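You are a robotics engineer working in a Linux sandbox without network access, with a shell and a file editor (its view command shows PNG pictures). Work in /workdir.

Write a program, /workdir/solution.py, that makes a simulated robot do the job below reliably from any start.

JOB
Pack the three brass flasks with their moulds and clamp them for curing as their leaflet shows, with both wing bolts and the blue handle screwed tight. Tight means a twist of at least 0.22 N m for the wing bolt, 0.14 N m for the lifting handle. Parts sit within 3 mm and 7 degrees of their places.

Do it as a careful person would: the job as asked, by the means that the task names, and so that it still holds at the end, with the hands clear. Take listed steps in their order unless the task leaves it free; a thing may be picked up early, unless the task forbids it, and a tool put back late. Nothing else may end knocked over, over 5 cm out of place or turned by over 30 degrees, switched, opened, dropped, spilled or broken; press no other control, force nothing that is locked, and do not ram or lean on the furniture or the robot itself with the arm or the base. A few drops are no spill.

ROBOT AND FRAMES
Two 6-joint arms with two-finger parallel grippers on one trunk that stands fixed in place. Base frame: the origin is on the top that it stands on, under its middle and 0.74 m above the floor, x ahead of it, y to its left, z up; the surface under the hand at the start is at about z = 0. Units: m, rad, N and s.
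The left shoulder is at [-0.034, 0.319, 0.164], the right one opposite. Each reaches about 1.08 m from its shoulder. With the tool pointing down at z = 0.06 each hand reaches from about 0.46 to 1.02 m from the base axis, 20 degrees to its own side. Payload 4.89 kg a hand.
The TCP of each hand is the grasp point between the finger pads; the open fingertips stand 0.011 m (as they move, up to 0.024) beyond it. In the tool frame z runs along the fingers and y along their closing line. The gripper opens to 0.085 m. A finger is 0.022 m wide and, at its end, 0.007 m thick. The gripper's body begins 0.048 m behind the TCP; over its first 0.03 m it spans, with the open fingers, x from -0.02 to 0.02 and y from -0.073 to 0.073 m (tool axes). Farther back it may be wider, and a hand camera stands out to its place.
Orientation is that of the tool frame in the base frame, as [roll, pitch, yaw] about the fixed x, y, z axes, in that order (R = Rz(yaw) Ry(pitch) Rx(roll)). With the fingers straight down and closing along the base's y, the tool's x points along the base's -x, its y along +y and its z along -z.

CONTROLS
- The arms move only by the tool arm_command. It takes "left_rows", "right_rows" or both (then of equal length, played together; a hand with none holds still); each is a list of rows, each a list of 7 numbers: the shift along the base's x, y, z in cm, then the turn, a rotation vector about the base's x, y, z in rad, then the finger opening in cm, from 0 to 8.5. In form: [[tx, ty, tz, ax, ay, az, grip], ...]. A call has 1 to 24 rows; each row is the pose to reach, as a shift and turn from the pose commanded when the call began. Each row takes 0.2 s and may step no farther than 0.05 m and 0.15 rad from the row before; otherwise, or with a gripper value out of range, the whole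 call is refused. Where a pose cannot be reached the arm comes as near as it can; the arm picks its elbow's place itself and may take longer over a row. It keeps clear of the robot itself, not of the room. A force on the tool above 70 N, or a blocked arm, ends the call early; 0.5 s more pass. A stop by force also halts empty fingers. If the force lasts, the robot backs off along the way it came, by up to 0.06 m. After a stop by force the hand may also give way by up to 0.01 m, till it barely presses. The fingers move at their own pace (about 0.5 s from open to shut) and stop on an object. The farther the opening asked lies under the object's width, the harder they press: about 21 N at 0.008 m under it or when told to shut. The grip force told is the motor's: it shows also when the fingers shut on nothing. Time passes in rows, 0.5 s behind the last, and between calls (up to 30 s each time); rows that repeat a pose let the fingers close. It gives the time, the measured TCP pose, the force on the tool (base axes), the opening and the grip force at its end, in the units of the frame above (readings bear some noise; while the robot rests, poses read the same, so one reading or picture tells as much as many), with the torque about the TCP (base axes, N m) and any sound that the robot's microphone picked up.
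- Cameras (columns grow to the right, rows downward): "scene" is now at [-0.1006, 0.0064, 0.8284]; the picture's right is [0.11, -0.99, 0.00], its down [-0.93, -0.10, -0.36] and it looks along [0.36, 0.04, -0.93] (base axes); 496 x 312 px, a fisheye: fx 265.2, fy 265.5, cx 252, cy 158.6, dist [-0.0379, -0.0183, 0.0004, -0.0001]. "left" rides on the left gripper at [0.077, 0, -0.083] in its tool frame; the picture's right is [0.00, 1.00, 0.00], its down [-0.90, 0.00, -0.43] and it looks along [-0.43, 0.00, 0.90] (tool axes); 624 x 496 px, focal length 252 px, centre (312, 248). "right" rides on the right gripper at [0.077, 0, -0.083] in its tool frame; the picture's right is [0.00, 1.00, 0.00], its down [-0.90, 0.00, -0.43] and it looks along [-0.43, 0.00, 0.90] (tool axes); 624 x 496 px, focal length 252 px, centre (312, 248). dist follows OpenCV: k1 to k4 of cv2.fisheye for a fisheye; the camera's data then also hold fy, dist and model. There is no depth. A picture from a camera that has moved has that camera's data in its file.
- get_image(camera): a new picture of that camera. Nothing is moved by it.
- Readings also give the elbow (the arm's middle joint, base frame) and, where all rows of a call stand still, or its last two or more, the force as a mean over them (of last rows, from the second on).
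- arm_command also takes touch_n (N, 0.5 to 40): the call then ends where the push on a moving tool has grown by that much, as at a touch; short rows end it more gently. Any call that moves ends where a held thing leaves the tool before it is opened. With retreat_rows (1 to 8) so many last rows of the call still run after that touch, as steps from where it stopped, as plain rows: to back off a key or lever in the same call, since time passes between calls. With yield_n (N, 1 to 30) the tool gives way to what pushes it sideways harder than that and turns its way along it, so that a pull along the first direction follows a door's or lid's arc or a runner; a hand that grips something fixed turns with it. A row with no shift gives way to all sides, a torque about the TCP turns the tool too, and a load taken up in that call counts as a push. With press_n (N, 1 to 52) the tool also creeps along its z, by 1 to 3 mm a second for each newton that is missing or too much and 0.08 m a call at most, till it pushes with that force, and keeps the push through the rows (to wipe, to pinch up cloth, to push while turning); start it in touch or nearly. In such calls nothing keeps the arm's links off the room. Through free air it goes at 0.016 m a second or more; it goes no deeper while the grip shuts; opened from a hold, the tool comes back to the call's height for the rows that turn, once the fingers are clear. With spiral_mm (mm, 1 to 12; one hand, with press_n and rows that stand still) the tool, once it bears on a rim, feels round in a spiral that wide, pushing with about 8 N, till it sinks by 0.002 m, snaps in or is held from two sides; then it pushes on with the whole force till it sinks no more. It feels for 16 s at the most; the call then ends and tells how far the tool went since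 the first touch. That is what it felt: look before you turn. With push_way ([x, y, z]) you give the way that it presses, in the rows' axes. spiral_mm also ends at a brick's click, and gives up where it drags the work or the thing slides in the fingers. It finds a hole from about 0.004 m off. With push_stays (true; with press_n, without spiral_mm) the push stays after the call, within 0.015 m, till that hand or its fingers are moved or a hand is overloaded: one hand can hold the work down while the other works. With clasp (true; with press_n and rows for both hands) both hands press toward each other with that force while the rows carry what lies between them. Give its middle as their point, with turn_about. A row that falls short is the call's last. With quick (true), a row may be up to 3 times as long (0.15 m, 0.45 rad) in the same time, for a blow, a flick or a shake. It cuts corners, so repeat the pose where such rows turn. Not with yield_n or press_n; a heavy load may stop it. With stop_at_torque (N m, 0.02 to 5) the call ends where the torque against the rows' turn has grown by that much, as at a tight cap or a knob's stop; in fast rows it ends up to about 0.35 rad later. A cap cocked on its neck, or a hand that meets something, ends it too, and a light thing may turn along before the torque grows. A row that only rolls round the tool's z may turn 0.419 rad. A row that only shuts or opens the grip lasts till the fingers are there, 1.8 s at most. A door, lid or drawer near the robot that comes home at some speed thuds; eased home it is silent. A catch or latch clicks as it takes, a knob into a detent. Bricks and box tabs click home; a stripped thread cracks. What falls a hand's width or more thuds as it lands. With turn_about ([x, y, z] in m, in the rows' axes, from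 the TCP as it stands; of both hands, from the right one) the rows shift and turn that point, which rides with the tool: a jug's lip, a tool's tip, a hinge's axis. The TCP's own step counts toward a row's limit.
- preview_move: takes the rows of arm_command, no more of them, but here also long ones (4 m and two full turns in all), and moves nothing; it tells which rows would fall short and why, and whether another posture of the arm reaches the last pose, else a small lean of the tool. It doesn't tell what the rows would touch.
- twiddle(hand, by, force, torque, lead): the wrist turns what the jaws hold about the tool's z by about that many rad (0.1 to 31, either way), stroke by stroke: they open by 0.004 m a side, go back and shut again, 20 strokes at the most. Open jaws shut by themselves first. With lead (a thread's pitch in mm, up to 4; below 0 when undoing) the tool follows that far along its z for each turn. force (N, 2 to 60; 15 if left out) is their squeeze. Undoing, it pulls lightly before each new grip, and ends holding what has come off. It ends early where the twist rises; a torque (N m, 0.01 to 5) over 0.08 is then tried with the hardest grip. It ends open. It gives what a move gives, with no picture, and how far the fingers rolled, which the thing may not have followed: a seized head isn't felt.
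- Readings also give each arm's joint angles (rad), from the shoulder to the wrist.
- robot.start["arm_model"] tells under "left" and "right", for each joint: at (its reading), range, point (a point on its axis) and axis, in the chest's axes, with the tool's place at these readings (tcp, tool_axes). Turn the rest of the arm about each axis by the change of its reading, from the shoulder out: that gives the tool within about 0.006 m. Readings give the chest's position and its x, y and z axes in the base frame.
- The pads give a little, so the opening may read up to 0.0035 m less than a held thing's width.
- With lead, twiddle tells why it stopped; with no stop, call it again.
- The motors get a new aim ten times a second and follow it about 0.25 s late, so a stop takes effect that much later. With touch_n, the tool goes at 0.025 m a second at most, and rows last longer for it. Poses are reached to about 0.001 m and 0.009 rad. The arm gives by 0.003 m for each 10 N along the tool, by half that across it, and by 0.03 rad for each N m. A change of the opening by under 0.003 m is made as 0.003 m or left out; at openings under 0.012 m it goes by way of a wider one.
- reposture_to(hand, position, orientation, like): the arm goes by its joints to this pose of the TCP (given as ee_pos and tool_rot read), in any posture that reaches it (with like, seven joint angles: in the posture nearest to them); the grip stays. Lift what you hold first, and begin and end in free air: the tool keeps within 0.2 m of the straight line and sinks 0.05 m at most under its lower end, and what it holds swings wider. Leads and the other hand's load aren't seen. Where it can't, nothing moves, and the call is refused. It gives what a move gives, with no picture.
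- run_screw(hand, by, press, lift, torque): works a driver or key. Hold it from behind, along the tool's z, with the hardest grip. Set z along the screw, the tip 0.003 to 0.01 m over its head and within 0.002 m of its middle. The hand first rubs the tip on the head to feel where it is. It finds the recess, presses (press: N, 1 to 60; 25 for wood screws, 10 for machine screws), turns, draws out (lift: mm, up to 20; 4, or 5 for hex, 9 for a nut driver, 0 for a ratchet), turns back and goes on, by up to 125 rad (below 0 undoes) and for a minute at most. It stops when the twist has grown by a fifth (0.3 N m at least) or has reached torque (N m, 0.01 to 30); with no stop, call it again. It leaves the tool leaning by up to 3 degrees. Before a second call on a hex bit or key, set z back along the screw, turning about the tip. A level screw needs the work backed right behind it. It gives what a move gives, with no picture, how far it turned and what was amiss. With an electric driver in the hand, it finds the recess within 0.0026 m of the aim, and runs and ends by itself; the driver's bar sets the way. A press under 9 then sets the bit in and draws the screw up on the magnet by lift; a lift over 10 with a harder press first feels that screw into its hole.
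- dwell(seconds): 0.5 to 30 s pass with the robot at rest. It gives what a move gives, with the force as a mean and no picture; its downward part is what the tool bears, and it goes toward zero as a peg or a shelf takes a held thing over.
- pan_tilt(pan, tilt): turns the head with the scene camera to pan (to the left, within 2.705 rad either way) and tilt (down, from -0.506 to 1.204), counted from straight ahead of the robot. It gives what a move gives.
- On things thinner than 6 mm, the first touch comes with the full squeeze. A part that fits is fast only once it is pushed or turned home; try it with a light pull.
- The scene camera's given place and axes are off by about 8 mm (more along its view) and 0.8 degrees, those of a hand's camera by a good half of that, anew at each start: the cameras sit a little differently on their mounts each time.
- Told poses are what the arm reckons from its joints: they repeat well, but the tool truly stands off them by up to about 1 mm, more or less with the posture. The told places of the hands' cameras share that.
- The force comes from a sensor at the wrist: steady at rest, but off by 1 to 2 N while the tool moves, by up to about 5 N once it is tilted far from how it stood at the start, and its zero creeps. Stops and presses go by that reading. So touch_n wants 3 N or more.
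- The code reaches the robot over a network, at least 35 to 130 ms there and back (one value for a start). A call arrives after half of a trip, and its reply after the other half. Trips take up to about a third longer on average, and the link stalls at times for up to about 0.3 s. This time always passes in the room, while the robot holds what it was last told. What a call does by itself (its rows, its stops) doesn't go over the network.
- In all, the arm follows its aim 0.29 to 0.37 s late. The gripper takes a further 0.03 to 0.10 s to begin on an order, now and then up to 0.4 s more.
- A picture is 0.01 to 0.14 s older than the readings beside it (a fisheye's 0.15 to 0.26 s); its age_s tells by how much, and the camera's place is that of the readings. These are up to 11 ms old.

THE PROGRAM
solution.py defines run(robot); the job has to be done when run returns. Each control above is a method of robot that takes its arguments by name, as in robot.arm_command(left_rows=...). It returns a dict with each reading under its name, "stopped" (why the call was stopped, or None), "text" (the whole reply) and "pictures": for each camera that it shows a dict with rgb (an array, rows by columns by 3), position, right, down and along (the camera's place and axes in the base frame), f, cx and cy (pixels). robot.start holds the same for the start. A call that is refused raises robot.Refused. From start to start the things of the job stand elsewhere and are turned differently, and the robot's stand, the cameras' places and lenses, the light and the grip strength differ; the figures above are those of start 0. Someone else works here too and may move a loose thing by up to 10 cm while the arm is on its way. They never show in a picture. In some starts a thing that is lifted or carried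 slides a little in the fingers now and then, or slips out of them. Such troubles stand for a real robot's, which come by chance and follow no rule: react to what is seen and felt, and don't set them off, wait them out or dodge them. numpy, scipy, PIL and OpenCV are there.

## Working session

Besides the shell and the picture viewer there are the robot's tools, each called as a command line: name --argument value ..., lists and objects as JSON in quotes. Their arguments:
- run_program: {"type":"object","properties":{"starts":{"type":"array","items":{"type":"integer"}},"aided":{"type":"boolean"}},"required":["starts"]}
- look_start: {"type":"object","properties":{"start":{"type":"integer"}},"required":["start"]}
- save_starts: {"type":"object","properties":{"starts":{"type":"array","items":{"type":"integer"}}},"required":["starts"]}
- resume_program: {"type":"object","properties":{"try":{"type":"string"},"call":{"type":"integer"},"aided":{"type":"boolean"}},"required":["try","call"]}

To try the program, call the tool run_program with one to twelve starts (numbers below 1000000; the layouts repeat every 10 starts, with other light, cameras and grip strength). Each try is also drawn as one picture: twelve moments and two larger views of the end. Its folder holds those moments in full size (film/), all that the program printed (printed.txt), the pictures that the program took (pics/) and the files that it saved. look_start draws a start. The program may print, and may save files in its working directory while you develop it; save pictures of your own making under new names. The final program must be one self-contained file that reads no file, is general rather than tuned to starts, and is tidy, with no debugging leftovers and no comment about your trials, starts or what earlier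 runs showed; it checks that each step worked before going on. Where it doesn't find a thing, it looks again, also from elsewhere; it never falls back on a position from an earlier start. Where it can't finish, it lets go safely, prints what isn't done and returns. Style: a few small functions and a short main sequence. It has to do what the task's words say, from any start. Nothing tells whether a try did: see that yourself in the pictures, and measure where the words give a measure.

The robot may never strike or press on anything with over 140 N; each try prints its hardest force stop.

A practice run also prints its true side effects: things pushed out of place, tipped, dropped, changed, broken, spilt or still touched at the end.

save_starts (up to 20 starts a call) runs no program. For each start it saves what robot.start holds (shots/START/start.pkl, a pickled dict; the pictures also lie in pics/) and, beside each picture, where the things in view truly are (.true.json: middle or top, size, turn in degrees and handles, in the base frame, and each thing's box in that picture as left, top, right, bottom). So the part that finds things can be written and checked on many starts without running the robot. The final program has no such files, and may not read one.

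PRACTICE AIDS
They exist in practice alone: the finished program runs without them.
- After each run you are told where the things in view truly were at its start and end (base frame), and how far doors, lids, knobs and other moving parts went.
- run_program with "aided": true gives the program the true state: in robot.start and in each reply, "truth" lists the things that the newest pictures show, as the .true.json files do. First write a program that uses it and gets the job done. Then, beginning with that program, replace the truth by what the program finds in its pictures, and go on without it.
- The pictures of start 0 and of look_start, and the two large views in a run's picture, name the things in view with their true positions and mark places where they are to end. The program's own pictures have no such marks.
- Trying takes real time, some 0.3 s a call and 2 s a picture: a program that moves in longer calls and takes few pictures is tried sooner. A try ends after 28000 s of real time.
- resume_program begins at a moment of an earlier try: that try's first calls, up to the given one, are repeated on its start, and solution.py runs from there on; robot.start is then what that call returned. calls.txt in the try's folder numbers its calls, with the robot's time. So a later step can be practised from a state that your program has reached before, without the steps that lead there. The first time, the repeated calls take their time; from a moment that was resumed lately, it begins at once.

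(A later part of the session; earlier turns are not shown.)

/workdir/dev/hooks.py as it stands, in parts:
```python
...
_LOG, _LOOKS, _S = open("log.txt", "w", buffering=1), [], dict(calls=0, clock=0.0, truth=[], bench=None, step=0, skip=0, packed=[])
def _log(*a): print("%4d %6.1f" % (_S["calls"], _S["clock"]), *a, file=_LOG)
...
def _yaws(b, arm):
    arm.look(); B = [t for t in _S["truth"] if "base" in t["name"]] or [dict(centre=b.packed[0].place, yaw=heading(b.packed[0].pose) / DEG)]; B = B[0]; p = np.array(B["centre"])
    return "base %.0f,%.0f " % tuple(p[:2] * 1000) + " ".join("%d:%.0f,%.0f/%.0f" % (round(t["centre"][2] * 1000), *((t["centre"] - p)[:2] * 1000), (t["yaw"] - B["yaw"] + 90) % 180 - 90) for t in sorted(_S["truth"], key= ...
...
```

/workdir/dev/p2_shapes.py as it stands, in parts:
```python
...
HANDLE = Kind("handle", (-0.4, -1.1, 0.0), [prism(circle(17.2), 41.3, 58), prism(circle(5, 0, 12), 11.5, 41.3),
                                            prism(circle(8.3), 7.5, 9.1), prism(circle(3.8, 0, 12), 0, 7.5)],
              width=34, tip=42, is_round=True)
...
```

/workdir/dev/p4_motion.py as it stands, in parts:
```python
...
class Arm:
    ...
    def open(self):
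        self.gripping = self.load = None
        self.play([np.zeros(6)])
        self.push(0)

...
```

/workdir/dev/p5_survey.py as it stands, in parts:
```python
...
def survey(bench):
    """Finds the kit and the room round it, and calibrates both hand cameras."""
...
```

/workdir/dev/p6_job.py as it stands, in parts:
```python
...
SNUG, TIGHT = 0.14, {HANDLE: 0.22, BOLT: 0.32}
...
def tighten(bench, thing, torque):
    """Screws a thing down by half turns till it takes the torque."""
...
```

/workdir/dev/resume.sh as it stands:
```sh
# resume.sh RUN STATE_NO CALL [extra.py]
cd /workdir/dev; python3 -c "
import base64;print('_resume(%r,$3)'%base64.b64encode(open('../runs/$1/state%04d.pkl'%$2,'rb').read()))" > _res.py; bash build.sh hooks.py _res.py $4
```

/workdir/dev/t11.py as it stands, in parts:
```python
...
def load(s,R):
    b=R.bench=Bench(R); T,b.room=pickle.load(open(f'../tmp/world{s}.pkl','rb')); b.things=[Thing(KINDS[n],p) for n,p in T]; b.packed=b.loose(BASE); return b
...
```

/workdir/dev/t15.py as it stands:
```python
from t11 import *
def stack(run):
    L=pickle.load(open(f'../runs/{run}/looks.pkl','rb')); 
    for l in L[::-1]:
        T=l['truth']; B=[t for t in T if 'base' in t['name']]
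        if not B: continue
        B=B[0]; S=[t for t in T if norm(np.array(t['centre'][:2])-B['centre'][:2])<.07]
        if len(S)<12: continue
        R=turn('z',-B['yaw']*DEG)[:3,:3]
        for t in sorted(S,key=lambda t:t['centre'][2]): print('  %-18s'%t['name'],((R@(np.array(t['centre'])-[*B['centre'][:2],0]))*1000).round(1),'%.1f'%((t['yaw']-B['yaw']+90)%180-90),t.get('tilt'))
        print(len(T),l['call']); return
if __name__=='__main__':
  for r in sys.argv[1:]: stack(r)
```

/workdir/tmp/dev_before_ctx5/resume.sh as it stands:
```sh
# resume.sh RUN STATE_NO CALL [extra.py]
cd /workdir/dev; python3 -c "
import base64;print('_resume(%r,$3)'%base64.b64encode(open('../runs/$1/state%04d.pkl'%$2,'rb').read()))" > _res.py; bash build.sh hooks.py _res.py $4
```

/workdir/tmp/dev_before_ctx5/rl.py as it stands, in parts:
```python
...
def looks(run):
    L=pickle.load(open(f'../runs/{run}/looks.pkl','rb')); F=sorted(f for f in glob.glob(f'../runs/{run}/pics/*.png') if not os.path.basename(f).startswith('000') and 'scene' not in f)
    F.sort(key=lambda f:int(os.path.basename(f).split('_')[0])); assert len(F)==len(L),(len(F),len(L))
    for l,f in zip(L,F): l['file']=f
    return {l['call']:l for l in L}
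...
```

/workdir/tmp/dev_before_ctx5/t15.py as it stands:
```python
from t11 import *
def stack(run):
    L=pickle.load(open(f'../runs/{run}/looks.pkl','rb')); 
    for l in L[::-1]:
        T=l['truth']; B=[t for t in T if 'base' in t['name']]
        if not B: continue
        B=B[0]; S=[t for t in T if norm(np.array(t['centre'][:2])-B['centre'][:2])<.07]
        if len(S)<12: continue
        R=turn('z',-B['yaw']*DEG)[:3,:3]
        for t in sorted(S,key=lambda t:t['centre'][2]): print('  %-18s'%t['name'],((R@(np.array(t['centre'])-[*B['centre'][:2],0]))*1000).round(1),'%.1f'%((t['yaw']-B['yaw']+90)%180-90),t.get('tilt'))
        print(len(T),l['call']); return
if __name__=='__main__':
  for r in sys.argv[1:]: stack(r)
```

```bash
cd /workdir/dev; sed -n 231,460p p6_job.py; cat hooks.py; cat t11.py par.sh rl.py
```

```text
def release(bench, arm, goal):
    """Lets go of the load at its goal; gives a view of it, and the thing."""
    thing = Thing(arm.load.kind, goal)
    bench.things.append(thing)
    ungrasp(arm)
    return arm.look(), thing


def seat_for(carrier, z, x, base):
    """A part's pose on its carrier; flask parts use the play between them to keep the stack over the base."""
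    pose = carrier.pose @ shift(x * MM, 0, z * MM)
    drift = offset(pose, base.pose) * [1, 1, 0, 0, 0, 0]
    drift[5] = (heading(base.pose) - heading(pose) + np.pi / 2) % np.pi - np.pi / 2
    play = np.array([0.7 * MM] * 3 + [1.0 * DEG] * 3) * (carrier.kind not in (BASE, PLATE))
    return moved(pose, np.clip(0.6 * drift, -play, play))


def sits(thing, seat):
    miss = norm(thing.points.mean(0) - Thing(thing.kind, seat).points.mean(0))
    skew = 0.0 if thing.kind.is_round or thing.kind is BOLT else np.sin(heading(thing.pose) - heading(seat))
    return miss < (0.0045 if thing.kind is BOLT else 0.003) and max(norm(thing.pose[:2, 2]), abs(skew)) < np.sin(4 * DEG)


def insert(bench, kind, seat):
    """Takes a part and lowers it into its seat, a little aside if it catches; gives it as it is seen to lie."""
    plan = take_one(bench, kind, seat())
    arm, spin = plan.arm, plan.end_spin
    for aside in [(0, 0), (0, 0), *circle(0.0012, count=4)]:
        view = hover(bench, arm, seat() @ spin)
        if kind is BOLT:
            sight_bolt(bench, arm, view)
        else:
            sight_load(view, arm.load)
            refit_stack(view, bench, Thing(kind, view.tool @ arm.load.pose))
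        above = arm.aim
        if set_down(bench, arm, seat() @ spin @ shift(*aside)):
            view, thing = release(bench, arm, seat() @ spin)
            refit_stack(view, bench, thing)
            refit(view, thing, bench.things, 0.4)
            return thing
        arm.line(shift(z=above[2, 3] - arm.aim[2, 3]) @ arm.aim)
    raise Failed(f"the {kind.name} does not go into its place")


def install(bench, kind, carrier, z, x=0):
    """Sees to it that a part of a kind sits on its carrier, z mm up and x mm along."""
    seat = functools.partial(seat_for, carrier, z, x, bench.packed[0])
    bench.expected = Thing(kind, seat())
    thing = next((thing for thing in bench.loose(kind) if sits(thing, seat())), None) or insert(bench, kind, seat)
    if not sits(thing, seat()):
        raise Failed(f"the {kind.name} lies askew")
    bench.packed.append(thing)
    return thing


def make_room(bench):
    """Moves the plate away in good time if the stack would come to stand in the way of taking it."""
    (plate,) = bench.loose(PLATE)
    if hardship(bench, plate) > 5:
        for spot in free_spots(bench, PLATE, plate.place):
            if hardship(bench, Thing(PLATE, spot)) < 4 and (plan := best_plan(bench, plate, spot)):
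                take(bench, plate, plan)
                sight_load(hover(bench, plan.arm, spot @ plan.end_spin), plan.arm.load)
                set_down(bench, plan.arm, spot @ plan.end_spin)
                return refit(*release(bench, plan.arm, spot @ plan.end_spin), bench.things)


# ---------------------------------------------------------------- screwing

# How fast the twist rises once a screw bites (N m a rad), and the push (N) that keeps the loose stack from turning along.
TURNING = {HANDLE: (0.55, 28), BOLT: (0.25, 0)}
# The torques aimed at (N m): what is asked for, the thread's friction and a margin.
SNUG, TIGHT = 0.14, {HANDLE: 0.22, BOLT: 0.32}
# How far the hand follows the sideways drag of a screw that it turns off centre (m a N).
CENTRING = 0.00012


def half_turn_start(space, thing):
    """The tool's first pose of the half turn over a screw that has the most room; or None."""
    options, hand = [(np.inf, None)], hand_spheres(thing.kind.width + PLAY)
    for spin in SPINS:
        start = shift(*thing.place) @ spin @ grip_on(thing.kind)
        poses = [start @ turn("z", angle) for angle in np.linspace(-0.2, np.pi + 0.2, 9)]
        pinch = space.pinch_at([shift(z=RISE) @ start, *poses], hand)
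        if pinch < np.inf:
            options.append((pinch + abs(inverse(space.side, start)[5] + np.pi / 2), start))
    return min(options, key=lambda option: option[0])[1]


def find_screw(view, thing):
    """Corrects a screw's pose, however it is turned, from a view from just above."""
    poses = [thing.pose @ turn("z", yaw) for yaw in np.arange(0, np.pi, 15 * DEG)]
    seen, score = best_fit([view], thing.kind, poses, LEANING if thing.kind is BOLT else UPRIGHT, [])
    if score < 0.5:
        raise Failed(f"the {thing.kind.name} is not where it should be")
    thing.pose = shift(*seen.points.mean(0)[:2], thing.place[2]) @ turn("z", heading(seen.pose))


def reach_screw(bench, thing):
    """Straddles a screw with the arm that has room to turn it; gives the arm and the turn that is left."""
    for arm in bench.arms:
        start = half_turn_start(Space(bench, arm, REST[bench.other(arm).side]), thing)
        if start is not None:
            rest(bench, bench.other(arm))
            arm.opening = thing.kind.width + PLAY
            travel(bench, arm, shift(z=RISE) @ start)
            find_screw(arm.look(), thing)
            lead = 0.0 if thing.kind.is_round else (heading(start) - heading(thing.pose)) % np.pi
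            arm.roll(lead)
            straddle(arm, thing.kind, shift(*thing.place[:2] - start[:2, 3]) @ start @ turn("z", lead))
            return arm, np.pi - lead
    raise NoWay(f"there is no room to turn the {thing.kind.name}")


def stroke(arm, kind, angle, torque):
    """Grips, turns in portions too small to overdo the torque, and lets go; tells whether the torque was reached."""
    (stiffness, push), idle, lack = TURNING[kind], arm.read("ft_torque")[2], 0.0
    arm.close(kind)
    arm.push(push)
    while angle > 0 and lack >= 0:
        portion = min(angle, (lack + 0.03) / stiffness)
        arm.roll(portion, -PITCH * portion / (2 * np.pi))
        angle, lack = angle - portion, torque + idle - arm.read("ft_torque")[2]
    drag = arm.read("force")
    arm.open()
    arm.line(shift(*CENTRING * (drag - arm.read("force"))[:2]) @ arm.aim)
    return lack < 0


def tighten(bench, thing, torque):
    """Screws a thing down by half turns till it takes the torque."""
    arm, angle = reach_screw(bench, thing)
    for _ in range(18):
        tight = stroke(arm, thing.kind, angle, torque)
        thing.pose = arm.aim @ inv(grip_on(thing.kind))
        if tight:
            bench.torques[thing] = torque
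            return ungrasp(arm)
        arm.roll(-np.pi)
        angle = np.pi
    raise Failed(f"the {thing.kind.name} does not come tight")


# ---------------------------------------------------------------- the job

def put_back(bench, arm):
    """Returns the load to where it was taken from."""
    pose, aside = arm.source
    path = approach(pose @ inv(arm.load.pose), aside)
    travel(bench, arm, path[-1])
    arm.follow(path[:0:-1])
    if arm.line(shift(z=-0.005) @ path[0], touch_n=8) and arm.load.kind in IN_RACK:
        arm.feel_for_hole()
    bench.things.append(Thing(arm.load.kind, pose))
    ungrasp(arm, aside)


def let_go(bench):
    """Puts back what is held, opens the fingers and frees the hands."""
    for arm in bench.arms:
        if arm.load:
            put_back(bench, arm)
        arm.open()
        if not Space(bench, arm).has_exit(arm.aim, arm.hand):
            arm.line(shift(z=0.025) @ arm.aim)


def recover(bench):
    """Lets go and finds the things anew."""
    let_go(bench)
    views = views_from(bench, bench.left, OVERVIEW)
    find_stack(bench, views)
    search(bench, views)


def persist(bench, step, *arguments):
    """Does a step, and after a mishap tries again."""
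    for attempt in range(6):
        try:
            if attempt:
                recover(bench)
            return step(bench, *arguments)
        except Failed as mishap:
            print(f"Looking again: {mishap}.")
    raise Failed("too many mishaps in one step")


def pack_and_clamp(bench):
    """The leaflet's steps; heights are in mm over the part below."""
    survey(bench)
    persist(bench, make_room)
    top = base = bench.packed[0]
    for mould in MOULDS:
        lower = persist(bench, install, LOWER, top, 11 if top is base else 9.05)
        persist(bench, install, mould, lower, 7)
        upper = persist(bench, install, UPPER, lower, 19)
        top = persist(bench, install, LID, upper, 15)
    plate = persist(bench, install, PLATE, top, 9.05)
    for x in POSTS:
        persist(bench, install, SPRING, plate, 14, x)
    handle = persist(bench, install, HANDLE, plate, 11.8)
    persist(bench, tighten, handle, TIGHT[HANDLE])
    first, second = [persist(bench, install, BOLT, base, 58, x) for x in POSTS]
    for bolt, torque in ((first, SNUG), (second, TIGHT[BOLT]), (first, TIGHT[BOLT])):
        persist(bench, tighten, bolt, torque)
    for arm in bench.arms:
        rest(bench, arm)


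def undone(bench):
    """What is still to be done, in words."""
    to_place = [kind.name for kind in missing(bench.packed) if kind is not BASE]
    to_tighten = [part.kind.name for part in bench.packed if bench.torques.get(part, 0) < TIGHT.get(part.kind, 0)]
    return f"Not in place: {', '.join(to_place) or 'nothing'}. In place but not tight: {', '.join(to_tighten) or 'nothing'}."


def run(robot):
    bench = Bench(robot)
    try:
        pack_and_clamp(bench)
        print("Done.")
    except (Failed, robot.Refused) as reason:
        with contextlib.suppress(Failed, robot.Refused):
            let_go(bench)
        print(f"Stopped: {reason}. {undone(bench)}")


# ================================================================ development hooks
import pickle as _pk, traceback as _tb, base64 as _b64
np.set_printoptions(precision=1, suppress=True, linewidth=250)
_LOG, _LOOKS, _S = open("log.txt", "w", buffering=1), [], dict(calls=0, clock=0.0, truth=[], bench=None, step=0, skip=0, packed=[])
def _log(*a): print("%4d %6.1f" % (_S["calls"], _S["clock"]), *a, file=_LOG)
def _name(a): return a.kind.name if isinstance(a, Thing) else a.name if isinstance(a, Kind) else a.side if isinstance(a, Arm) else "%.3g" % a if isinstance(a, (int, float)) else ""
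def _d(a, b): d = offset(a, b); return np.r_[d[:3] * 1000, d[3:] / DEG]
def _truth(thing):
    key = {"lower half": "lower", "upper half": "upper", "pressure plate": "plate", "wing bolt": "bolt"}.get(thing.kind.name, thing.kind.name.split()[-1])
    c = apply(thing.pose, np.array([0, 0, .013 if key == "mould" else thing.kind.points[:, 2].max() / 2]))
    T = [t for t in _S["truth"] if key in t["name"] and (key == "base" or "base" not in t["name"])]
    if not T: return ""
    t = min(T, key=lambda t: norm(np.array(t["centre"]) - c))
    if norm(np.array(t["centre"]) - c) > .03: return ""
    return "err %s yaw %.1f tilt %s" % ((c - t["centre"]) * 1000, (heading(thing.pose) / DEG - t["yaw"] + 45) % 90 - 45, t.get("tilt"))
class _Robot:
    def __init__(s, r): s.r, s.start, s.Refused = r, r.start, r.Refused
    def __getattr__(s, n):
        def call(**k):
            r = getattr(s.r, n)(**k); _S["calls"] += 1; _S["clock"] = r.get("clock", _S["clock"])
            if n == "get_image" and r.get("truth"): _S["truth"] = r["truth"]["things"] if isinstance(r["truth"], dict) else r["truth"]
            if n == "arm_command":
                side = "left" if "left_rows" in k else "right"
                odd = [l[:260] for l in r["text"].splitlines() if not l.startswith(("clock", "left_", "right_", "chest", "head", "left joints", "right joints", "stopped", "truth"))]
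                if odd or r["stopped"] and "as much as was asked" not in r["stopped"]: _log("   !", side, (r["stopped"] or "")[:200] * ("as much as was asked" not in (r["stopped"] or "")), odd, r[side + "_force"])
            return r
        return call
def _wrap(name, after=None, before=None):
    f = globals()[name]
    def g(*a, **k):
        b = before(*a) if before else None
        try: r = f(*a, **k)
        except Failed as e:
            if after: _log(name, *map(_name, a), "FAILED", e)
            raise
        if after: _log(name, *[n for n in map(_name, a) if n], after(r, b, *a))
        return r
    globals()[name] = g
_look = Arm.look
def _lk(arm):
    v = _look(arm); b = _S["bench"]
    _LOOKS.append(dict(call=_S["calls"], side=arm.side, mount=arm.mount.copy(), opening=float(arm.read("grip_width")), tool=v.tool, aim=arm.aim, things=[(t.kind.name, t.pose) for t in b.things], packed=[b.things.index(t) for t in b.packed], load=arm.load and (arm.load.kind.name, arm.load.pose), truth=_S["truth"]))
    _pk.dump(_LOOKS, open("looks.pkl", "wb")); return v
Arm.look = _lk
_wrap("calibrate", lambda r, _, b, a, *v: a.mount * 1000)
_wrap("recognise", lambda r, _, b, v: "%d views, missing %s" % (len(v), [k.name for k in missing(b.things)]))
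_wrap("take", lambda r, _, b, t, p: "%s cost %.1f tilt %.0f aside %.0f w %.4f g %.1f" % (p.arm.side, p.cost, np.arcsin(-p.grip[0, 2]) / DEG, p.aside * 1000, p.arm.read("grip_width"), p.arm.read("grasp_force")))
def _mid(t, p): return p @ shift(*t.kind.points.mean(0))
_wrap("refit", lambda r, p, v, t, sc, *l: "s %.2f moved %s %s" % (support([v], t, sc), _d(_mid(t, p), _mid(t, t.pose))[[0, 1, 5]], _truth(t)), lambda v, t, *a: t.pose)
_bf = best_fit
def best_fit(*a):
    r = _bf(*a); _S["fits"] = _S.get("fits", [])[-1:] + [r]; return r
_wrap("sight_load", lambda r, p, v, l: "s %.2f/%.2f slid %s (free %s) %s" % (*[f[1] for f in _S["fits"]], _d(np.eye(4), inv(p) @ l.pose)[:5], _d(np.eye(4), inv(v.tool @ p) @ _S["fits"][1][0].pose)[[0, 2, 4]], _truth(Thing(l.kind, v.tool @ l.pose))), lambda v, l: l.pose)
_wrap("set_down", lambda r, _, b, a, g: "%s miss %s F %s" % (r, _d(g, a.pose @ a.load.pose), a.read("force")))
_wrap("find_screw", lambda r, p, v, t: "s %.2f moved %s %s" % (_S["fits"][-1][1], _d(p, t.pose)[[0, 1, 5]], _truth(t)), lambda v, t: t.pose)
_wrap("install", lambda r, _, b, k, c, *a: "on carrier %s on base %s" % (_d(c.pose, r.pose)[[0, 1, 5]], _d(b.packed[0].pose, r.pose)[[0, 1, 5]]))
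_roll = Arm.roll
def _rl(a, angle, *r, **k):
    _roll(a, angle, *r, **k)
    if angle > 0 and a.gripping: _S.setdefault("T", []).append("%.0f" % (a.read("ft_torque")[2] * 100)); _S["end"] = "at %s F %s w %.1f g %.0f" % (a.pose[:3, 3] * 1000, a.read("force"), a.read("grip_width") * 1000, a.read("grasp_force"))
Arm.roll = _rl
_wrap("stroke", lambda r, i, a, *_: "idle %.0f/%.0f %s %s" % (i * 100, a.read("ft_torque")[2] * 100, " ".join(_S.pop("T")), _S["end"]), lambda a, *_: a.read("ft_torque")[2])
def _yaws(b, arm):
    arm.look(); B = [t for t in _S["truth"] if "base" in t["name"]] or [dict(centre=b.packed[0].place, yaw=heading(b.packed[0].pose) / DEG)]; B = B[0]; p = np.array(B["centre"])
    return "base %.0f,%.0f " % tuple(p[:2] * 1000) + " ".join("%d:%.0f,%.0f/%.0f" % (round(t["centre"][2] * 1000), *((t["centre"] - p)[:2] * 1000), (t["yaw"] - B["yaw"] + 90) % 180 - 90) for t in sorted(_S["truth"], key=lambda t: t["centre"][2]) if norm(t["centre"][:2] - p[:2]) < .02 and "mould" not in t["name"] and "base" not in t["name"] and "handle" not in t["name"])
_wrap("tighten", lambda r, _, b, *a: _yaws(b, b.left) if _S["truth"] else "")
_wrap("put_back", lambda r, _, b, *a: "")
_persist = persist
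def persist(b, step, *a):
    _S["step"] += 1
    if _S["step"] <= _S["skip"]: return _S["packed"].pop(0) if step is install else None
    _pk.dump(dict(step=_S["step"] - 1, things=[(t.kind.name, t.pose) for t in b.things], packed=[b.things.index(t) for t in b.packed], room=b.room, arms=[(x.mount, x.bias, x.aim, x.opening) for x in b.arms]), open("state%04d.pkl" % _S["calls"], "wb"))
    _log("==", *map(_name, a)); return _persist(b, step, *a)
_init = Bench.__init__
def _bi(b, robot): _init(b, robot); _S["bench"] = b
Bench.__init__ = _bi
def _resume(blob, calls):
    st = _pk.loads(_b64.b64decode(blob)); K = {k.name: k for k in [*KIT, BOLT, RACK]}
    def sv(b):
        b.things = [Thing(K[n], p) for n, p in st["things"]]; b.packed = [b.things[i] for i in st["packed"]]; b.room = st["room"]
        for x, (m, bias, aim, op) in zip(b.arms, st["arms"]): x.mount, x.aim, x.opening = m, aim, op; x.bias = bias if np.shape(bias) == (3,) else np.zeros(3)
        _S.update(skip=st.get("step", len(b.packed)), packed=b.packed[1:], calls=calls)
    globals()["survey"] = sv
_run = run
def run(robot):
    try: _run(_Robot(robot))
    except Exception: _log(_tb.format_exc()); raise
    finally: _log("end")
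_play = Arm.play
def _pl(a, steps, **k):
    goal = moved(a.aim, steps[-1])
    try: return _play(a, steps, **k)
    except Failed as e:
        _log("   play failed:", e, "miss", _d(goal, a.pose), "F", a.read("force"), "at", a.pose[:3, 3] * 1000, "q", a.joints.round(2).tolist(), _S.pop("T", "")); raise
Arm.play = _pl
_wrap("sight_bolt", lambda r, p, b, a, v: "s %.2f change %s other %s %s" % (_S["fits"][-1][1], _d(a.pose @ p, a.pose @ a.load.pose), b.other(a).side, _truth(Thing(BOLT, a.pose @ a.load.pose))), lambda b, a, v: a.load.pose)
_wrap("draw_out", lambda r, _, b, a, p: "%s from %s to %s" % (a.side, p[4][:3, 3] * 1000, p[5][:3, 3] * 1000))
from t10 import *
import lib
KINDS={k.name:k for k in [*KIT,BOLT,RACK]}
def load(s,R):
    b=R.bench=Bench(R); T,b.room=pickle.load(open(f'../tmp/world{s}.pkl','rb')); b.things=[Thing(KINDS[n],p) for n,p in T]; b.packed=b.loose(BASE); return b
class V: pass
def look(arm): v=V(); v.tool=arm.aim; return v
def sb(bench,arm,own):
    bolt = arm.aim @ arm.load.pose
    angles = [(heading(arm.aim) / DEG + way * yaw, tilt) for yaw in (90, 120, 60, 140, 40) for way in (1, -1) for tilt in (40, 25)]
    v=views_from(bench, bench.other(arm), vantages(bolt[:3, 3], 0.3, angles), 1)[0]; rest(bench,bench.other(arm))
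    out.append('side%+.0f'%(((heading(v.tool)-heading(arm.aim))/DEG+180)%360-180))
def stub():
    sd=lib.set_down; lib.set_down=lambda *a:sd(*a) or True
    Arm.look=look; Arm.feel_for_hole=lambda a:None; lib.sight_load=lambda v,l:None; lib.find_screw=lambda v,t:None; lib.sight_bolt=sb; lib.fit=lambda *a,**k:None; lib.support=lambda *a,**k:1
    def sv(b): room=b.room; b.room=Bench(b.left.robot).room; travel(b,b.left,OVERVIEW[0]); b.right.sweep(b.right.joints,READY); rest(b,b.right); b.room=room; rest(b,b.left); out.append('rv%d'%len(views_from(b,b.right,vantages(b.packed[0].place),9)))
    lib.survey=sv; lib.recover=lambda b:None
    n=[0]; do=lib.draw_out
    def draw_out(b,arm,path):
        t=min(b.things,key=lambda t:norm(t.place[:2]-path[4][:2,3])); w=(path[5]-path[4])[:3,3]; do(b,arm,path); t.pose=shift(*w*(1-.012/norm(w)))@t.pose; out.append('DRAW%s%s yaw%.0f tilt%.0f'%(arm.side[0],w.round(3),heading(path[0])/DEG,np.arccos(-path[0][2,2])/DEG))
    lib.draw_out=draw_out
    def st(arm,kind,angle,torque):
        arm.roll(angle,0); n[0]+=1; return n[0]%2==0
    lib.stroke=st
    tk=lib.take
    def take(b,t,p):
        sp=Space(b,p.arm,REST[b.other(p.arm).side]); tl=np.arcsin(-p.grip[0,2]); d=(p.grip-grip_on(t.kind,tl))[:3,3]*1000; pin=sp.pinch_at(approach(t.pose@p.spin@p.grip,p.aside),hand_spheres(p.opening))
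        out.append(t.kind.name[:3]+('R' if p.arm.side=='right' else '')+('%+.0f'%(tl/DEG) if abs(tl)>.01 else '')+('x%.0f'%d[0] if abs(d[0])>1 else '')+('s' if p.aside else '')+('^' if d[2]>1 else '')+('n' if p.opening<t.kind.width+.008 else '')+('(%.0f)'%pin if pin>2.5 else ''))
        return tk(b,t,p)
    lib.take=take; tg=lib.reach_screw
    def gs(b,t): a,x=tg(b,t); out.append('turn:'+a.side[0]); return a,x
    lib.reach_screw=gs
out=[]
if __name__=='__main__':
  stub()
  for s in map(int,sys.argv[1:]):
    R=Fake(s); b=load(s,R); out.clear(); t0=time.time()
    try: pack_and_clamp(b); res='ok'
    except Failed as e: res='FAIL '+str(e)
    print(s,res,'t %.0f cpu %.0f'%(R.t,time.time()-t0),' '.join(out),flush=True)
export OMP_NUM_THREADS=1 OPENBLAS_NUM_THREADS=1; cd /workdir/dev; (timeout 560 python3 $1 ${2:-0 1 2 3 4} > ../tmp/o1.txt 2>&1 & timeout 560 python3 $1 ${3:-5 6 7 8 9} > ../tmp/o2.txt 2>&1; wait); cat ../tmp/o1.txt ../tmp/o2.txt
from t11 import *
import glob
from PIL import Image
def looks(run):
    L=pickle.load(open(f'../runs/{run}/looks.pkl','rb')); F=sorted(f for f in glob.glob(f'../runs/{run}/pics/*.png') if not os.path.basename(f).startswith('000') and 'scene' not in f)
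    F.sort(key=lambda f:int(os.path.basename(f).split('_')[0])); assert len(F)==len(L),(len(F),len(L))
    for l,f in zip(L,F): l['file']=f
    return {l['call']:l for l in L}
def picture(l):
    p=json.load(open(l['file'][:-3]+'json')); p['rgb']=np.array(Image.open(l['file']).convert('RGB')); return p
def view_of(l):
    v=View(picture(l),l['mount'].copy(),l['opening']); return v
def scene_of(l): return [Thing(KINDS[n],p) for n,p in l['things']]
def held_of(l): return Thing(KINDS[l['load'][0]],l['tool']@l['load'][1])
def d6(a,b): d=offset(a,b); return np.r_[d[:3]*1000,d[3:]/DEG].round(1)
def crop(im,v,p,k,w=150,h=150):
    u=(v.pixels(np.array(p))*k).astype(int); x=np.clip(u[0]-w*k//2,0,im.shape[1]-w*k); y=np.clip(u[1]-h*k//2,0,im.shape[0]-h*k); return im[y:y+h*k,x:x+w*k]
def save(ims,name='../tmp/v.png',cols=3):
    ims=list(ims); ims+=[ims[0]*0]*(-len(ims)%cols); Image.fromarray(np.vstack([np.hstack(ims[i:i+cols]) for i in range(0,len(ims),cols)])).save(name)
```

```bash
cd /workdir/runs; ls; sed -n '/== handle/,$p' 022_start2/log.txt | cut -c1-260
```

```text
002_start1
003_start0
004_start0
005_start0
006_start0
006_start1
006_start2
006_start3
006_start4
006_start5
006_start6
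006_start7
006_start8
006_start9
007_start0
008_start0
009_start0
010_start0
011_start0
012_start0
012_start2
012_start6
012_start8
013_start0
014_start6
015_start0
016_start8
017_start8
018_start8
019_start8
020_start8
021_start8
022_start0
022_start1
022_start2
022_start3
022_start4
022_start5
022_start6
022_start7
022_start8
022_start9
023_start0
023_start7
 257  419.4 == handle pressure plate 11.8
 261  427.8 refit handle s 0.98 moved [-0.6  0.5 -0.1] 
 265  434.2 take handle left cost 9.6 tilt 8 aside 0 w 0.0336 g 36.5
 268  438.6 sight_load left s 0.75/0.82 slid [-0.2  0.2  0.  -0.1 -0. ] (free [ 1.1  1.3 -0.3]) miss [ 0.   0.1 -0.1] 
 268  438.6 refit base 0.3 s 0.75 moved [ 0.1 -0.5  0. ] 
 268  438.6 refit pressure plate 0.3 s 0.71 moved [-0.1 -0.5 -0.1] 
 270  443.2 set_down left True miss [-0.2 -0.8  0.  -0.   0.   0.1] F [-0.1 -1.   1.3]
 273  445.7 refit base 0.3 s 0.70 moved [-0.1  0.8 -0. ] 
 273  445.7 refit pressure plate 0.3 s 0.64 moved [ 0.2  0.2 -0.1] 
 273  445.7 refit handle 0.4 s 0.82 moved [-0.1  0.2  0.8] 
 273  445.7 install handle pressure plate 11.8 on carrier [  -0.2   -0.8 -179. ] on base [  -1.8   -0.8 -178.6]
 273  445.7 == handle 0.22
 275  449.3 find_screw handle s 0.84 moved [ 0.3 -0.2 -2.1] 
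 293  468.1 stroke left handle 3.14 0.22 idle 0/1 4 4 3 4 4 5 3 5 6 5 at [ 253.6 -151.6  217. ] F [-2.7  5.4 21.7] w 33.6 g 40
 309  485.2 stroke left handle 3.14 0.22 idle 0/0 5 4 4 3 5 3 3 4 4 3 at [ 255.  -152.1  216.1] F [ 1.2  0.2 19.3] w 33.6 g 40
 324  501.8 stroke left handle 3.14 0.22 idle 1/-1 4 4 3 3 2 5 3 2 3 at [ 254.9 -152.4  215.5] F [ 1.  -1.2 21.6] w 33.6 g 40
 339  519.0 stroke left handle 3.14 0.22 idle 2/0 3 4 2 3 5 4 3 5 4 at [ 254.7 -152.1  214.4] F [ 2.3 -0.8 19.2] w 33.6 g 40
 354  536.3 stroke left handle 3.14 0.22 idle 2/1 4 4 3 2 3 4 4 5 3 at [ 254.8 -152.4  214. ] F [-0.7 -0.5 22.1] w 33.6 g 40
 369  553.0 stroke left handle 3.14 0.22 idle 1/1 4 2 5 3 4 3 3 4 4 at [ 254.9 -152.1  213.6] F [ 1.  -0.4 21.4] w 33.6 g 40
 384  569.7 stroke left handle 3.14 0.22 idle 1/0 3 4 1 4 4 2 3 2 3 at [ 255.1 -152.6  212.1] F [ 2.  -1.6 18.8] w 33.6 g 40
 400  586.7 stroke left handle 3.14 0.22 idle -2/1 4 3 4 4 4 3 4 3 13 22 at [ 255.  -152.4  211.7] F [-0.1 -0.6 21.4] w 33.6 g 40
 403  589.0 tighten handle 0.22 low@26:-108 fla@31:-108 upp@39:-108 fla@51:-108 low@69:-108 upp@82:-108 fla@94:-108 low@112:-109 upp@125:-109 fla@137:-109 pre@151:-109 cla@168:-71 cla@168:-61
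 403  589.0 == wing bolt base 58 -60
 405  593.1 refit wing bolt s 0.82 moved [ 0.6 -0.8  0.3] err [ 1.  -1.3  0.5] yaw 0.1 tilt 1
 409  599.5 take wing bolt left cost 1.2 tilt 8 aside 0 w 0.0440 g 40.0
 419  623.0 refit base 0.3 s 0.59 moved [-0.5 -1.6  0.1] 
 419  623.0 refit pressure plate 0.3 s 0.72 moved [ 0.3 -0.3 -0.8] 
 419  623.0 refit base 0.3 s 0.65 moved [ 0.4 -0.1 -0.6] 
 419  623.0 refit pressure plate 0.3 s 0.70 moved [ 0.2  0.3 -0.1] 
 419  623.0 sight_bolt left s 0.79 change [ 0.9  1.6  0.1  1.2 -0.6 -0.1] other right 
 423  632.2 set_down left True miss [ 0.  -0.7 -0.  -0.1 -0.3 -0. ] F [-0.3 -0.1  0.7]
 426  634.7 refit base 0.3 s 0.58 moved [ 1.8 -0.4  2.4] 
 426  634.7 refit pressure plate 0.3 s 0.56 moved [0.5 0.1 0.2] 
 426  634.7 refit wing bolt 0.4 s 0.74 moved [-0.1  3.5  0. ] 
 426  634.7 install wing bolt base 58 -60 on carrier [ 17.9  63.6 177.6] on base [ 17.9  63.6 177.6]
 426  634.7 == wing bolt base 58 60
 428  638.7 refit wing bolt s 0.77 moved [-0.1 -0.6  0.9] 
 432  645.7 take wing bolt left cost 2.8 tilt 32 aside 0 w 0.0440 g 39.9
 441  668.6 refit base 0.3 s 0.58 moved [-1.5  0.6  0.7] 
 441  668.6 refit pressure plate 0.3 s 0.68 moved [-0.1  0.1  0.4] 
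 441  668.6 refit base 0.3 s 0.71 moved [0.8 0.4 1.4] 
 441  668.6 refit pressure plate 0.3 s 0.76 moved [-0. -0.  0.] 
 441  668.6 sight_bolt left s 0.81 change [ 0.1 -1.   0.1  0.  -0.3 -0.3] other right 
 445  677.8 set_down left False miss [ 0.4 -1.1  6.4 -0.2 -0.1 -0.2] F [ 0.6 -2.3  1.6]
 455  699.9 refit base 0.3 s 0.58 moved [-0.6 -0.1 -1.2] 
 455  699.9 refit pressure plate 0.3 s 0.67 moved [-0.1 -0.   0.3] 
 455  699.9 refit base 0.3 s 0.68 moved [ 0.9 -0.2  1.5] 
 455  699.9 refit pressure plate 0.3 s 0.71 moved [ 0.  0. -0.] 
 455  699.9 sight_bolt left s 0.85 change [-0.5 -1.8  0.  -0.7  0.2 -0.4] other right 
 459  708.8 set_down left False miss [-0.   0.   7.1  0.  -0.1  0. ] F [ 0.7 -1.7  1.8]
 471  732.7 refit base 0.3 s 0.58 moved [-1.1  0.6 -1.7] 
 471  732.7 refit pressure plate 0.3 s 0.67 moved [-0.1  0.1  0.4] 
 471  732.7 refit base 0.3 s 0.67 moved [ 1.3 -0.5  1.6] 
 471  732.7 refit pressure plate 0.3 s 0.71 moved [ 0.  0. -0.] 
 471  732.7 sight_bolt left s 0.87 change [-0.5 -1.6  0.  -0.7  0.2 -0.2] other right 
 475  741.7 set_down left False miss [ 1.1 -1.5  6.8 -0.5 -0.  -0. ] F [ 0.3 -1.9  1.4]
 485  763.7 refit base 0.3 s 0.60 moved [-0.9 -0.1 -1.6] 
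 485  763.7 refit pressure plate 0.3 s 0.68 moved [-0.  -0.   0.3] 
 485  763.7 refit base 0.3 s 0.63 moved [1.  0.1 1.1] 
 485  763.7 refit pressure plate 0.3 s 0.67 moved [-0.1  0.   0.1] 
 485  763.7 sight_bolt left s 0.88 change [-1.  -3.6 -0.  -1.4  0.4 -0.1] other right 
 489  772.8 set_down left False miss [-1.5  0.1  3.1  0.1  0.2 -0.1] F [ 0.4 -1.8  1.4]
 499  795.1 refit base 0.3 s 0.59 moved [-1.6  0.3 -2.6] 
 499  795.1 refit pressure plate 0.3 s 0.65 moved [ 0.1 -0.1 -0.1] 
 499  795.1 refit base 0.3 s 0.58 moved [0.9 0.2 1.3] 
 499  795.1 refit pressure plate 0.3 s 0.66 moved [ 0.3 -0.  -0.1] 
 499  795.1 sight_bolt left s 0.89 change [-0.3 -0.6 -0.  -0.5  0.2 -0. ] other right 
 503  804.4 set_down left True miss [-0.5 -0.3  2.4  0.1  0.2  0.2] F [ 0.3 -1.6  1.5]
 506  807.0 refit base 0.3 s 0.50 moved [ 0.4 -0.3 -3.3] 
 506  807.0 refit pressure plate 0.3 s 0.58 moved [-1.9  0.5  1.4] 
 506  807.0 refit wing bolt 0.4 s 0.76 moved [-1.8  0.7  2.3] 
 506  807.0 install wing bolt base 58 60 on carrier [ -17.   -56.5 -174.4] on base [ -17.   -56.5 -174.4]
 506  807.0 == wing bolt 0.14
 508  810.8 find_screw wing bolt s 0.66 moved [ 1.1 -4.1 -0.1] 
 519  825.3 stroke left wing bolt 1.77 0.14 idle 2/1 6 5 6 8 5 at [275.5 -94.2 222.2] F [  4. -10.   0.] w 44.0 g 40
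 530  838.7 stroke left wing bolt 3.14 0.14 idle 1/2 5 5 5 5 5 4 5 at [273.5 -92.5 221.3] F [-6.  -1.6  0.6] w 44.0 g 40
 541  851.4 stroke left wing bolt 3.14 0.14 idle 1/1 4 4 4 6 4 5 3 at [273.6 -92.6 220.7] F [-0.1 -0.1  0.1] w 44.0 g 40
 552  864.3 stroke left wing bolt 3.14 0.14 idle 2/2 5 3 4 6 5 6 4 at [273.7 -92.7 220.2] F [0.2 0.5 0. ] w 44.0 g 41
 563  877.0 stroke left wing bolt 3.14 0.14 idle 1/-1 5 2 4 3 2 4 3 at [273.9 -92.9 219.5] F [-0.5 -3.6  0.1] w 44.0 g 40
 574  889.8 stroke left wing bolt 3.14 0.14 idle 0/0 4 3 4 2 1 3 3 at [273.7 -92.8 219.4] F [-0.5  0.   0.2] w 44.0 g 40
 584  901.8 stroke left wing bolt 3.14 0.14 idle 3/1 5 1 4 3 0 4 at [274.  -92.9 218.7] F [-0.8  0.3  0. ] w 44.0 g 40
 594  913.8 stroke left wing bolt 3.14 0.14 idle 2/1 5 3 -1 5 -2 5 at [273.6 -92.7 218.1] F [0.1 1.7 0.5] w 44.0 g 41
 604  925.0 stroke left wing bolt 3.14 0.14 idle 2/1 3 3 2 -1 4 -1 at [273.8 -92.6 217.5] F [-0.2  0.8 -0.3] w 44.0 g 40
 615  937.8 stroke left wing bolt 3.14 0.14 idle 0/1 6 5 1 1 -2 0 -1 at [273.7 -92.9 216.7] F [ 0.3 -0.7  0.3] w 44.0 g 40
 625  949.8 stroke left wing bolt 3.14 0.14 idle 1/2 5 -2 2 2 5 1 at [273.8 -92.7 216.3] F [-0.3  1.6  0. ] w 44.0 g 40
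 636  962.9 stroke left wing bolt 3.14 0.14 idle 1/1 5 -3 4 6 4 1 5 at [273.7 -92.7 215.6] F [-0.9  0.3 -0.1] w 44.0 g 40
 650  977.9 stroke left wing bolt 3.14 0.14 idle 1/3 4 -2 5 13 14 15 15 15 12 17 at [273.7 -92.7 214.9] F [-0.2 -0.2  0.1] w 44.0 g 40
 653  980.2 tighten wing bolt 0.14 low@26:-108 fla@31:-107 upp@39:-107 fla@51:-107 low@69:-108 upp@82:-108 fla@94:-107 low@112:-108 upp@125:-107 fla@137:-107 pre@152:-107 cla@168:-71 cla@170:-57
 653  980.2 == wing bolt 0.32
 656  986.9 find_screw wing bolt s 0.69 moved [-0.2 -0.5  0.8] 
 665  999.5 stroke left wing bolt 1.88 0.32 idle 1/1 5 6 4 at [ 237.9 -207.5  222.5] F [-3.3  5.8  3.3] w 44.0 g 40
 673 1010.1 stroke left wing bolt 3.14 0.32 idle 1/1 4 4 5 7 at [ 239.3 -208.   221.6] F [ 3.1 -0.8  0.2] w 44.0 g 40
 681 1020.8 stroke left wing bolt 3.14 0.32 idle 2/0 5 5 3 0 at [ 238.8 -207.8  221.1] F [-0.2  0.9 -0.1] w 44.0 g 40
 689 1030.7 stroke left wing bolt 3.14 0.32 idle -1/1 4 3 4 4 at [ 239.  -207.9  220.8] F [-1.9  0.6  3. ] w 44.0 g 40
 697 1041.1 stroke left wing bolt 3.14 0.32 idle 0/0 3 5 4 2 at [ 238.5 -207.7  219.4] F [0.  0.3 0.2] w 44.0 g 40
 705 1051.4 stroke left wing bolt 3.14 0.32 idle -1/2 4 4 0 5 at [ 238.6 -207.7  219.2] F [-0.6  1.   0.2] w 44.0 g 40
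 713 1061.7 stroke left wing bolt 3.14 0.32 idle -1/1 5 4 4 5 at [ 238.7 -207.9  218.7] F [ 2.4 -1.3 -0.6] w 44.0 g 40
 721 1072.4 stroke left wing bolt 3.14 0.32 idle 0/1 4 1 4 0 at [ 238.7 -207.8  217.9] F [-0.1  0.9  0. ] w 44.0 g 39
 729 1083.5 stroke left wing bolt 3.14 0.32 idle 1/0 4 5 5 4 at [ 238.5 -207.7  218. ] F [-0.5  0.6  3. ] w 44.0 g 40
 737 1094.2 stroke left wing bolt 3.14 0.32 idle 0/1 3 3 0 2 at [ 238.6 -207.7  216.9] F [-0.9  0.7 -0.8] w 44.0 g 40
 745 1104.8 stroke left wing bolt 3.14 0.32 idle 1/0 5 4 4 5 at [ 238.4 -207.7  216.4] F [-0.1  1.5 -0.1] w 44.0 g 40
 753 1115.0 stroke left wing bolt 3.14 0.32 idle -2/0 4 6 4 6 at [ 238.7 -207.9  215.6] F [-0.3  1.   0.2] w 44.0 g 40
 761 1125.3 stroke left wing bolt 3.14 0.32 idle 0/-1 8 20 24 77 at [ 239.4 -207.4  215.1] F [-0.1 -0.9 -0.4] w 44.4 g 40
 764 1127.6 tighten wing bolt 0.32 low@26:-108 fla@31:-107 upp@39:-108 fla@51:-108 low@69:-108 upp@82:-108 fla@94:-107 low@112:-108 upp@125:-108 fla@137:-107 pre@151:-107 cla@168:-71 cla@168:-57
 764 1127.6 == wing bolt 0.32
 766 1132.4 find_screw wing bolt s 0.68 moved [ 0.4 -0.5  0.8] 
 773 1143.1 stroke left wing bolt 0.196 0.32 idle 0/1 40 at [273.8 -93.3 214.8] F [-0.2  5.9 -0.5] w 44.0 g 40
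 776 1145.4 tighten wing bolt 0.32 low@26:-108 fla@31:-107 upp@39:-108 fla@51:-108 low@69:-108 upp@82:-108 fla@94:-107 low@112:-108 upp@125:-108 fla@137:-107 pre@151:-107 cla@168:-71 cla@168:-57
 779 1156.6 end
```

```bash
cd /workdir/dev; cat > x6.py <<'EOF'

_st = stroke
def stroke(arm, *a):
    r = _st(arm, *a); _log("      ", _yaws(_S["bench"], arm)); return r
def pack_and_clamp(b):
    survey(b); _log("      ", _yaws(b, b.left))
    tighten(b, b.packed[-1], TIGHT[HANDLE])
EOF
bash resume.sh 022_start2 273 272 x6.py; python3 t15.py 022_start2 | cut -c1-250 | tail -40
```

```text
1449 ../solution.py
  lower flask half   [ 0.7  1.2 26. ] -1.0 0
  flask clamp base   [ 0.  0. 31.] 0.0 0
  bridge mould       [ 0.4  2.2 31. ] -1.0 0
  upper flask half   [ 0.7  1.2 39. ] -1.0 0
  flask lid          [ 0.4  2.2 51. ] -1.0 0
  lower flask half   [ 1.3  2.5 69. ] -1.0 0
  bridge mould       [ 1.3  2.5 74. ] -1.0 0
  upper flask half   [ 2.3  2.8 82. ] -1.0 0
  flask lid          [ 1.6  1.5 94. ] 0.0 0
  lower flask half   [  2.3   2.8 112. ] -1.0 0
  bridge mould       [  1.3   2.5 117. ] -1.0 0
  upper flask half   [  1.3   2.5 125. ] -1.0 0
  flask lid          [  1.6   1.5 137. ] 0.0 0
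  pressure plate     [ -0.3   1.  151. ] 0.0 0
  clamp spring       [-59.8   0.5 168. ] 36.0 0
  clamp spring       [ 59.5   0.4 168. ] 50.0 0
16 776
```

resume_program --try "022_start2" --call 272 --aided true

```text
start 2: the program ran to its end; ended at 585 s after 138 calls; force stops 0; side effects: none; picture: runs/024_start2/film.png
truly, at the start (base frame, m): flask clamp base middle [0.254, -0.151, 0.031], turned -108.0 degrees; lower flask half middle [0.24, 0.003, 0.015], turned -110.0 degrees; bridge mould middle [0.344, 0.12, 0.013], turned -96.0 degrees; upper flask half middle [0.251, -0.294, 0.009], turned -88.0 degrees; flask lid middle [0.141, -0.298, 0.006], turned -113.0 degrees; lower flask half middle [0.343, 0.007, 0.015], turned -92.0 degrees; bridge mould middle [0.408, 0.122, 0.013], turned -74.0 degrees; upper flask half middle [0.331, -0.321, 0.009], turned -102.0 degrees; flask lid middle [0.227, -0.454, 0.006], turned -119.0 degrees; lower flask half middle [0.408, -0.005, 0.015], turned -89.0 degrees; bridge mould middle [0.147, 0.037, 0.013], turned -100.0 degrees; upper flask half middle [0.477, -0.086, 0.009], turned -91.0 degrees; flask lid middle [0.472, -0.234, 0.006], turned -92.0 degrees; pressure plate middle [0.41, -0.198, 0.01], turned -89.0 degrees; clamp spring middle [0.413, -0.088, 0.013], turned -83.0 degrees; clamp spring middle [0.483, 0.072, 0.013], turned -71.0 degrees
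truly, at the end (base frame, m): flask clamp base middle [0.254, -0.151, 0.031], turned -108.0 degrees; lower flask half middle [0.255, -0.154, 0.112], turned -109.0 degrees; upper flask half middle [0.255, -0.152, 0.039], turned -108.0 degrees; flask lid middle [0.255, -0.152, 0.051], turned -108.0 degrees; lower flask half middle [0.255, -0.152, 0.026], turned -108.0 degrees; upper flask half middle [0.255, -0.154, 0.125], turned -109.0 degrees; flask lid middle [0.254, -0.154, 0.137], turned -109.0 degrees; lower flask half middle [0.255, -0.153, 0.069], turned -108.0 degrees; upper flask half middle [0.255, -0.154, 0.082], turned -108.0 degrees; flask lid middle [0.255, -0.153, 0.094], turned -108.0 degrees; pressure plate middle [0.254, -0.152, 0.151], turned -109.0 degrees; clamp spring middle [0.273, -0.096, 0.168], turned -71.0 degrees; clamp spring middle [0.235, -0.209, 0.168], turned -61.0 degrees; wing bolt middle [0.469, -0.351, 0.081], turned -11.0 degrees; wing bolt middle [0.449, -0.453, 0.081], turned -11.0 degrees; lifting handle middle [0.254, -0.152, 0.177], turned -109.0 degrees
Done.
```

```bash
cd /workdir/runs; cut -c1-260 024_start2/log.txt; python3 - <<'EOF'
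import pickle,numpy as np
L=pickle.load(open('022_start2/looks.pkl','rb'))
print([ (l['call']) for l in L][-30:])
print(L[-1]['truth'][0])
EOF
```

```text
 273    0.0        base 254,-151 26:1,0/0 39:1,-1/0 51:1,-1/0 69:1,-1/0 82:1,-1/0 94:1,-1/1 112:1,-1/0 125:1,-1/0 137:0,-1/1 151:-1,0/1
 275  449.2 find_screw handle s 0.87 moved [  0.3  -0.1 150.6] 
 293  468.3 stroke left handle 3.14 0.22 idle 0/3 5 4 4 5 6 3 3 5 5 3 at [ 253.9 -151.8  217. ] F [-2.3  4.3 23.2] w 33.6 g 40
 294  468.3        base 254,-151 26:1,0/0 39:1,-1/0 51:1,-1/0 69:1,-1/0 82:1,-2/0 94:1,-1/1 112:1,-1/0 125:1,-1/0 137:0,-1/0 151:-1,-1/0
 309  484.9 stroke left handle 3.14 0.22 idle 1/1 3 5 3 3 4 4 3 5 5 at [ 254.4 -152.2  216. ] F [ 0.7  0.1 20.9] w 33.6 g 40
 310  484.9        base 254,-151 26:1,0/0 39:1,-1/0 51:1,-1/0 69:1,-1/0 82:1,-2/0 94:1,-1/1 112:1,-2/0 125:1,-2/0 137:0,-1/0 151:-1,-1/0
 325  501.6 stroke left handle 3.14 0.22 idle -1/2 3 3 3 3 3 -3 4 2 3 at [ 254.7 -152.9  216.1] F [ 3.  -1.6 19.9] w 33.6 g 40
 326  501.6        base 254,-151 26:1,0/0 39:1,-1/0 51:1,-1/0 69:1,-1/0 82:1,-2/0 94:1,-1/1 112:1,-2/0 125:1,-2/0 137:0,-2/0 151:-1,-1/0
 341  517.5 stroke left handle 3.14 0.22 idle 0/0 5 5 4 3 3 4 2 4 5 at [ 254.1 -152.3  214.6] F [-2.2  0.  19.9] w 33.6 g 40
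 342  517.5        base 254,-151 26:1,0/0 39:1,-1/0 51:1,-1/0 69:1,-2/0 82:1,-2/0 94:1,-1/1 112:1,-2/0 125:1,-2/0 137:0,-2/0 151:0,-1/0
 357  533.7 stroke left handle 3.14 0.22 idle -1/-2 4 0 3 3 4 2 4 2 3 at [ 254.9 -152.5  213.8] F [ 2.5 -1.4 20.4] w 33.6 g 40
 358  533.7        base 254,-151 26:1,0/0 39:1,-1/0 51:1,-1/0 69:1,-2/0 82:1,-2/0 94:1,-2/1 112:1,-2/0 125:1,-2/0 137:0,-2/0 151:0,-1/0
 373  549.7 stroke left handle 3.14 0.22 idle 0/0 4 4 3 3 3 5 2 3 3 at [ 254.7 -152.2  212.8] F [ 0.  -0.3 21.3] w 33.6 g 39
 374  549.7        base 254,-151 26:1,0/0 39:1,-1/0 51:1,-1/0 69:1,-2/0 82:1,-2/0 94:1,-2/0 112:1,-3/0 125:1,-3/-1 137:0,-2/0 151:0,-1/0
 389  565.8 stroke left handle 3.14 0.22 idle 0/0 3 4 2 4 3 3 3 4 3 at [ 255.  -153.   212.2] F [ 2.7 -0.6 20.5] w 33.6 g 39
 390  565.8        base 254,-151 26:1,0/0 39:1,-1/0 51:1,-1/0 69:1,-2/0 82:1,-2/0 94:1,-2/0 112:1,-3/0 125:1,-3/-1 137:0,-3/0 151:0,-1/0
 406  582.9 stroke left handle 3.14 0.22 idle -1/0 3 2 4 5 5 4 3 4 21 22 at [ 255.2 -152.9  211.5] F [-0.8 -0.8 22.2] w 33.6 g 40
 407  582.9        base 254,-151 26:1,-1/0 39:1,-1/0 51:1,-1/0 69:1,-2/0 82:1,-3/0 94:1,-2/0 112:1,-3/-1 125:1,-3/-1 137:0,-3/-1 151:0,-1/-1
 410  585.3 tighten handle 0.22 base 254,-151 26:1,-1/0 39:1,-1/0 51:1,-1/0 69:1,-2/0 82:1,-3/0 94:1,-2/0 112:1,-3/-1 125:1,-3/-1 137:0,-3/-1 151:0,-1/-1
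 410  585.3 end
[246, 252, 257, 261, 268, 273, 275, 403, 405, 414, 415, 426, 428, 437, 438, 451, 452, 466, 467, 481, 482, 495, 496, 506, 508, 653, 656, 764, 766, 776]
{'name': 'flask clamp base', 'centre': [0.255, -0.151, 0.031], 'size': [0.148, 0.072, 0.062], 'yaw': -107.0, 'tilt': 0, 'foot_top_z': [0.0, 0.062]}
```

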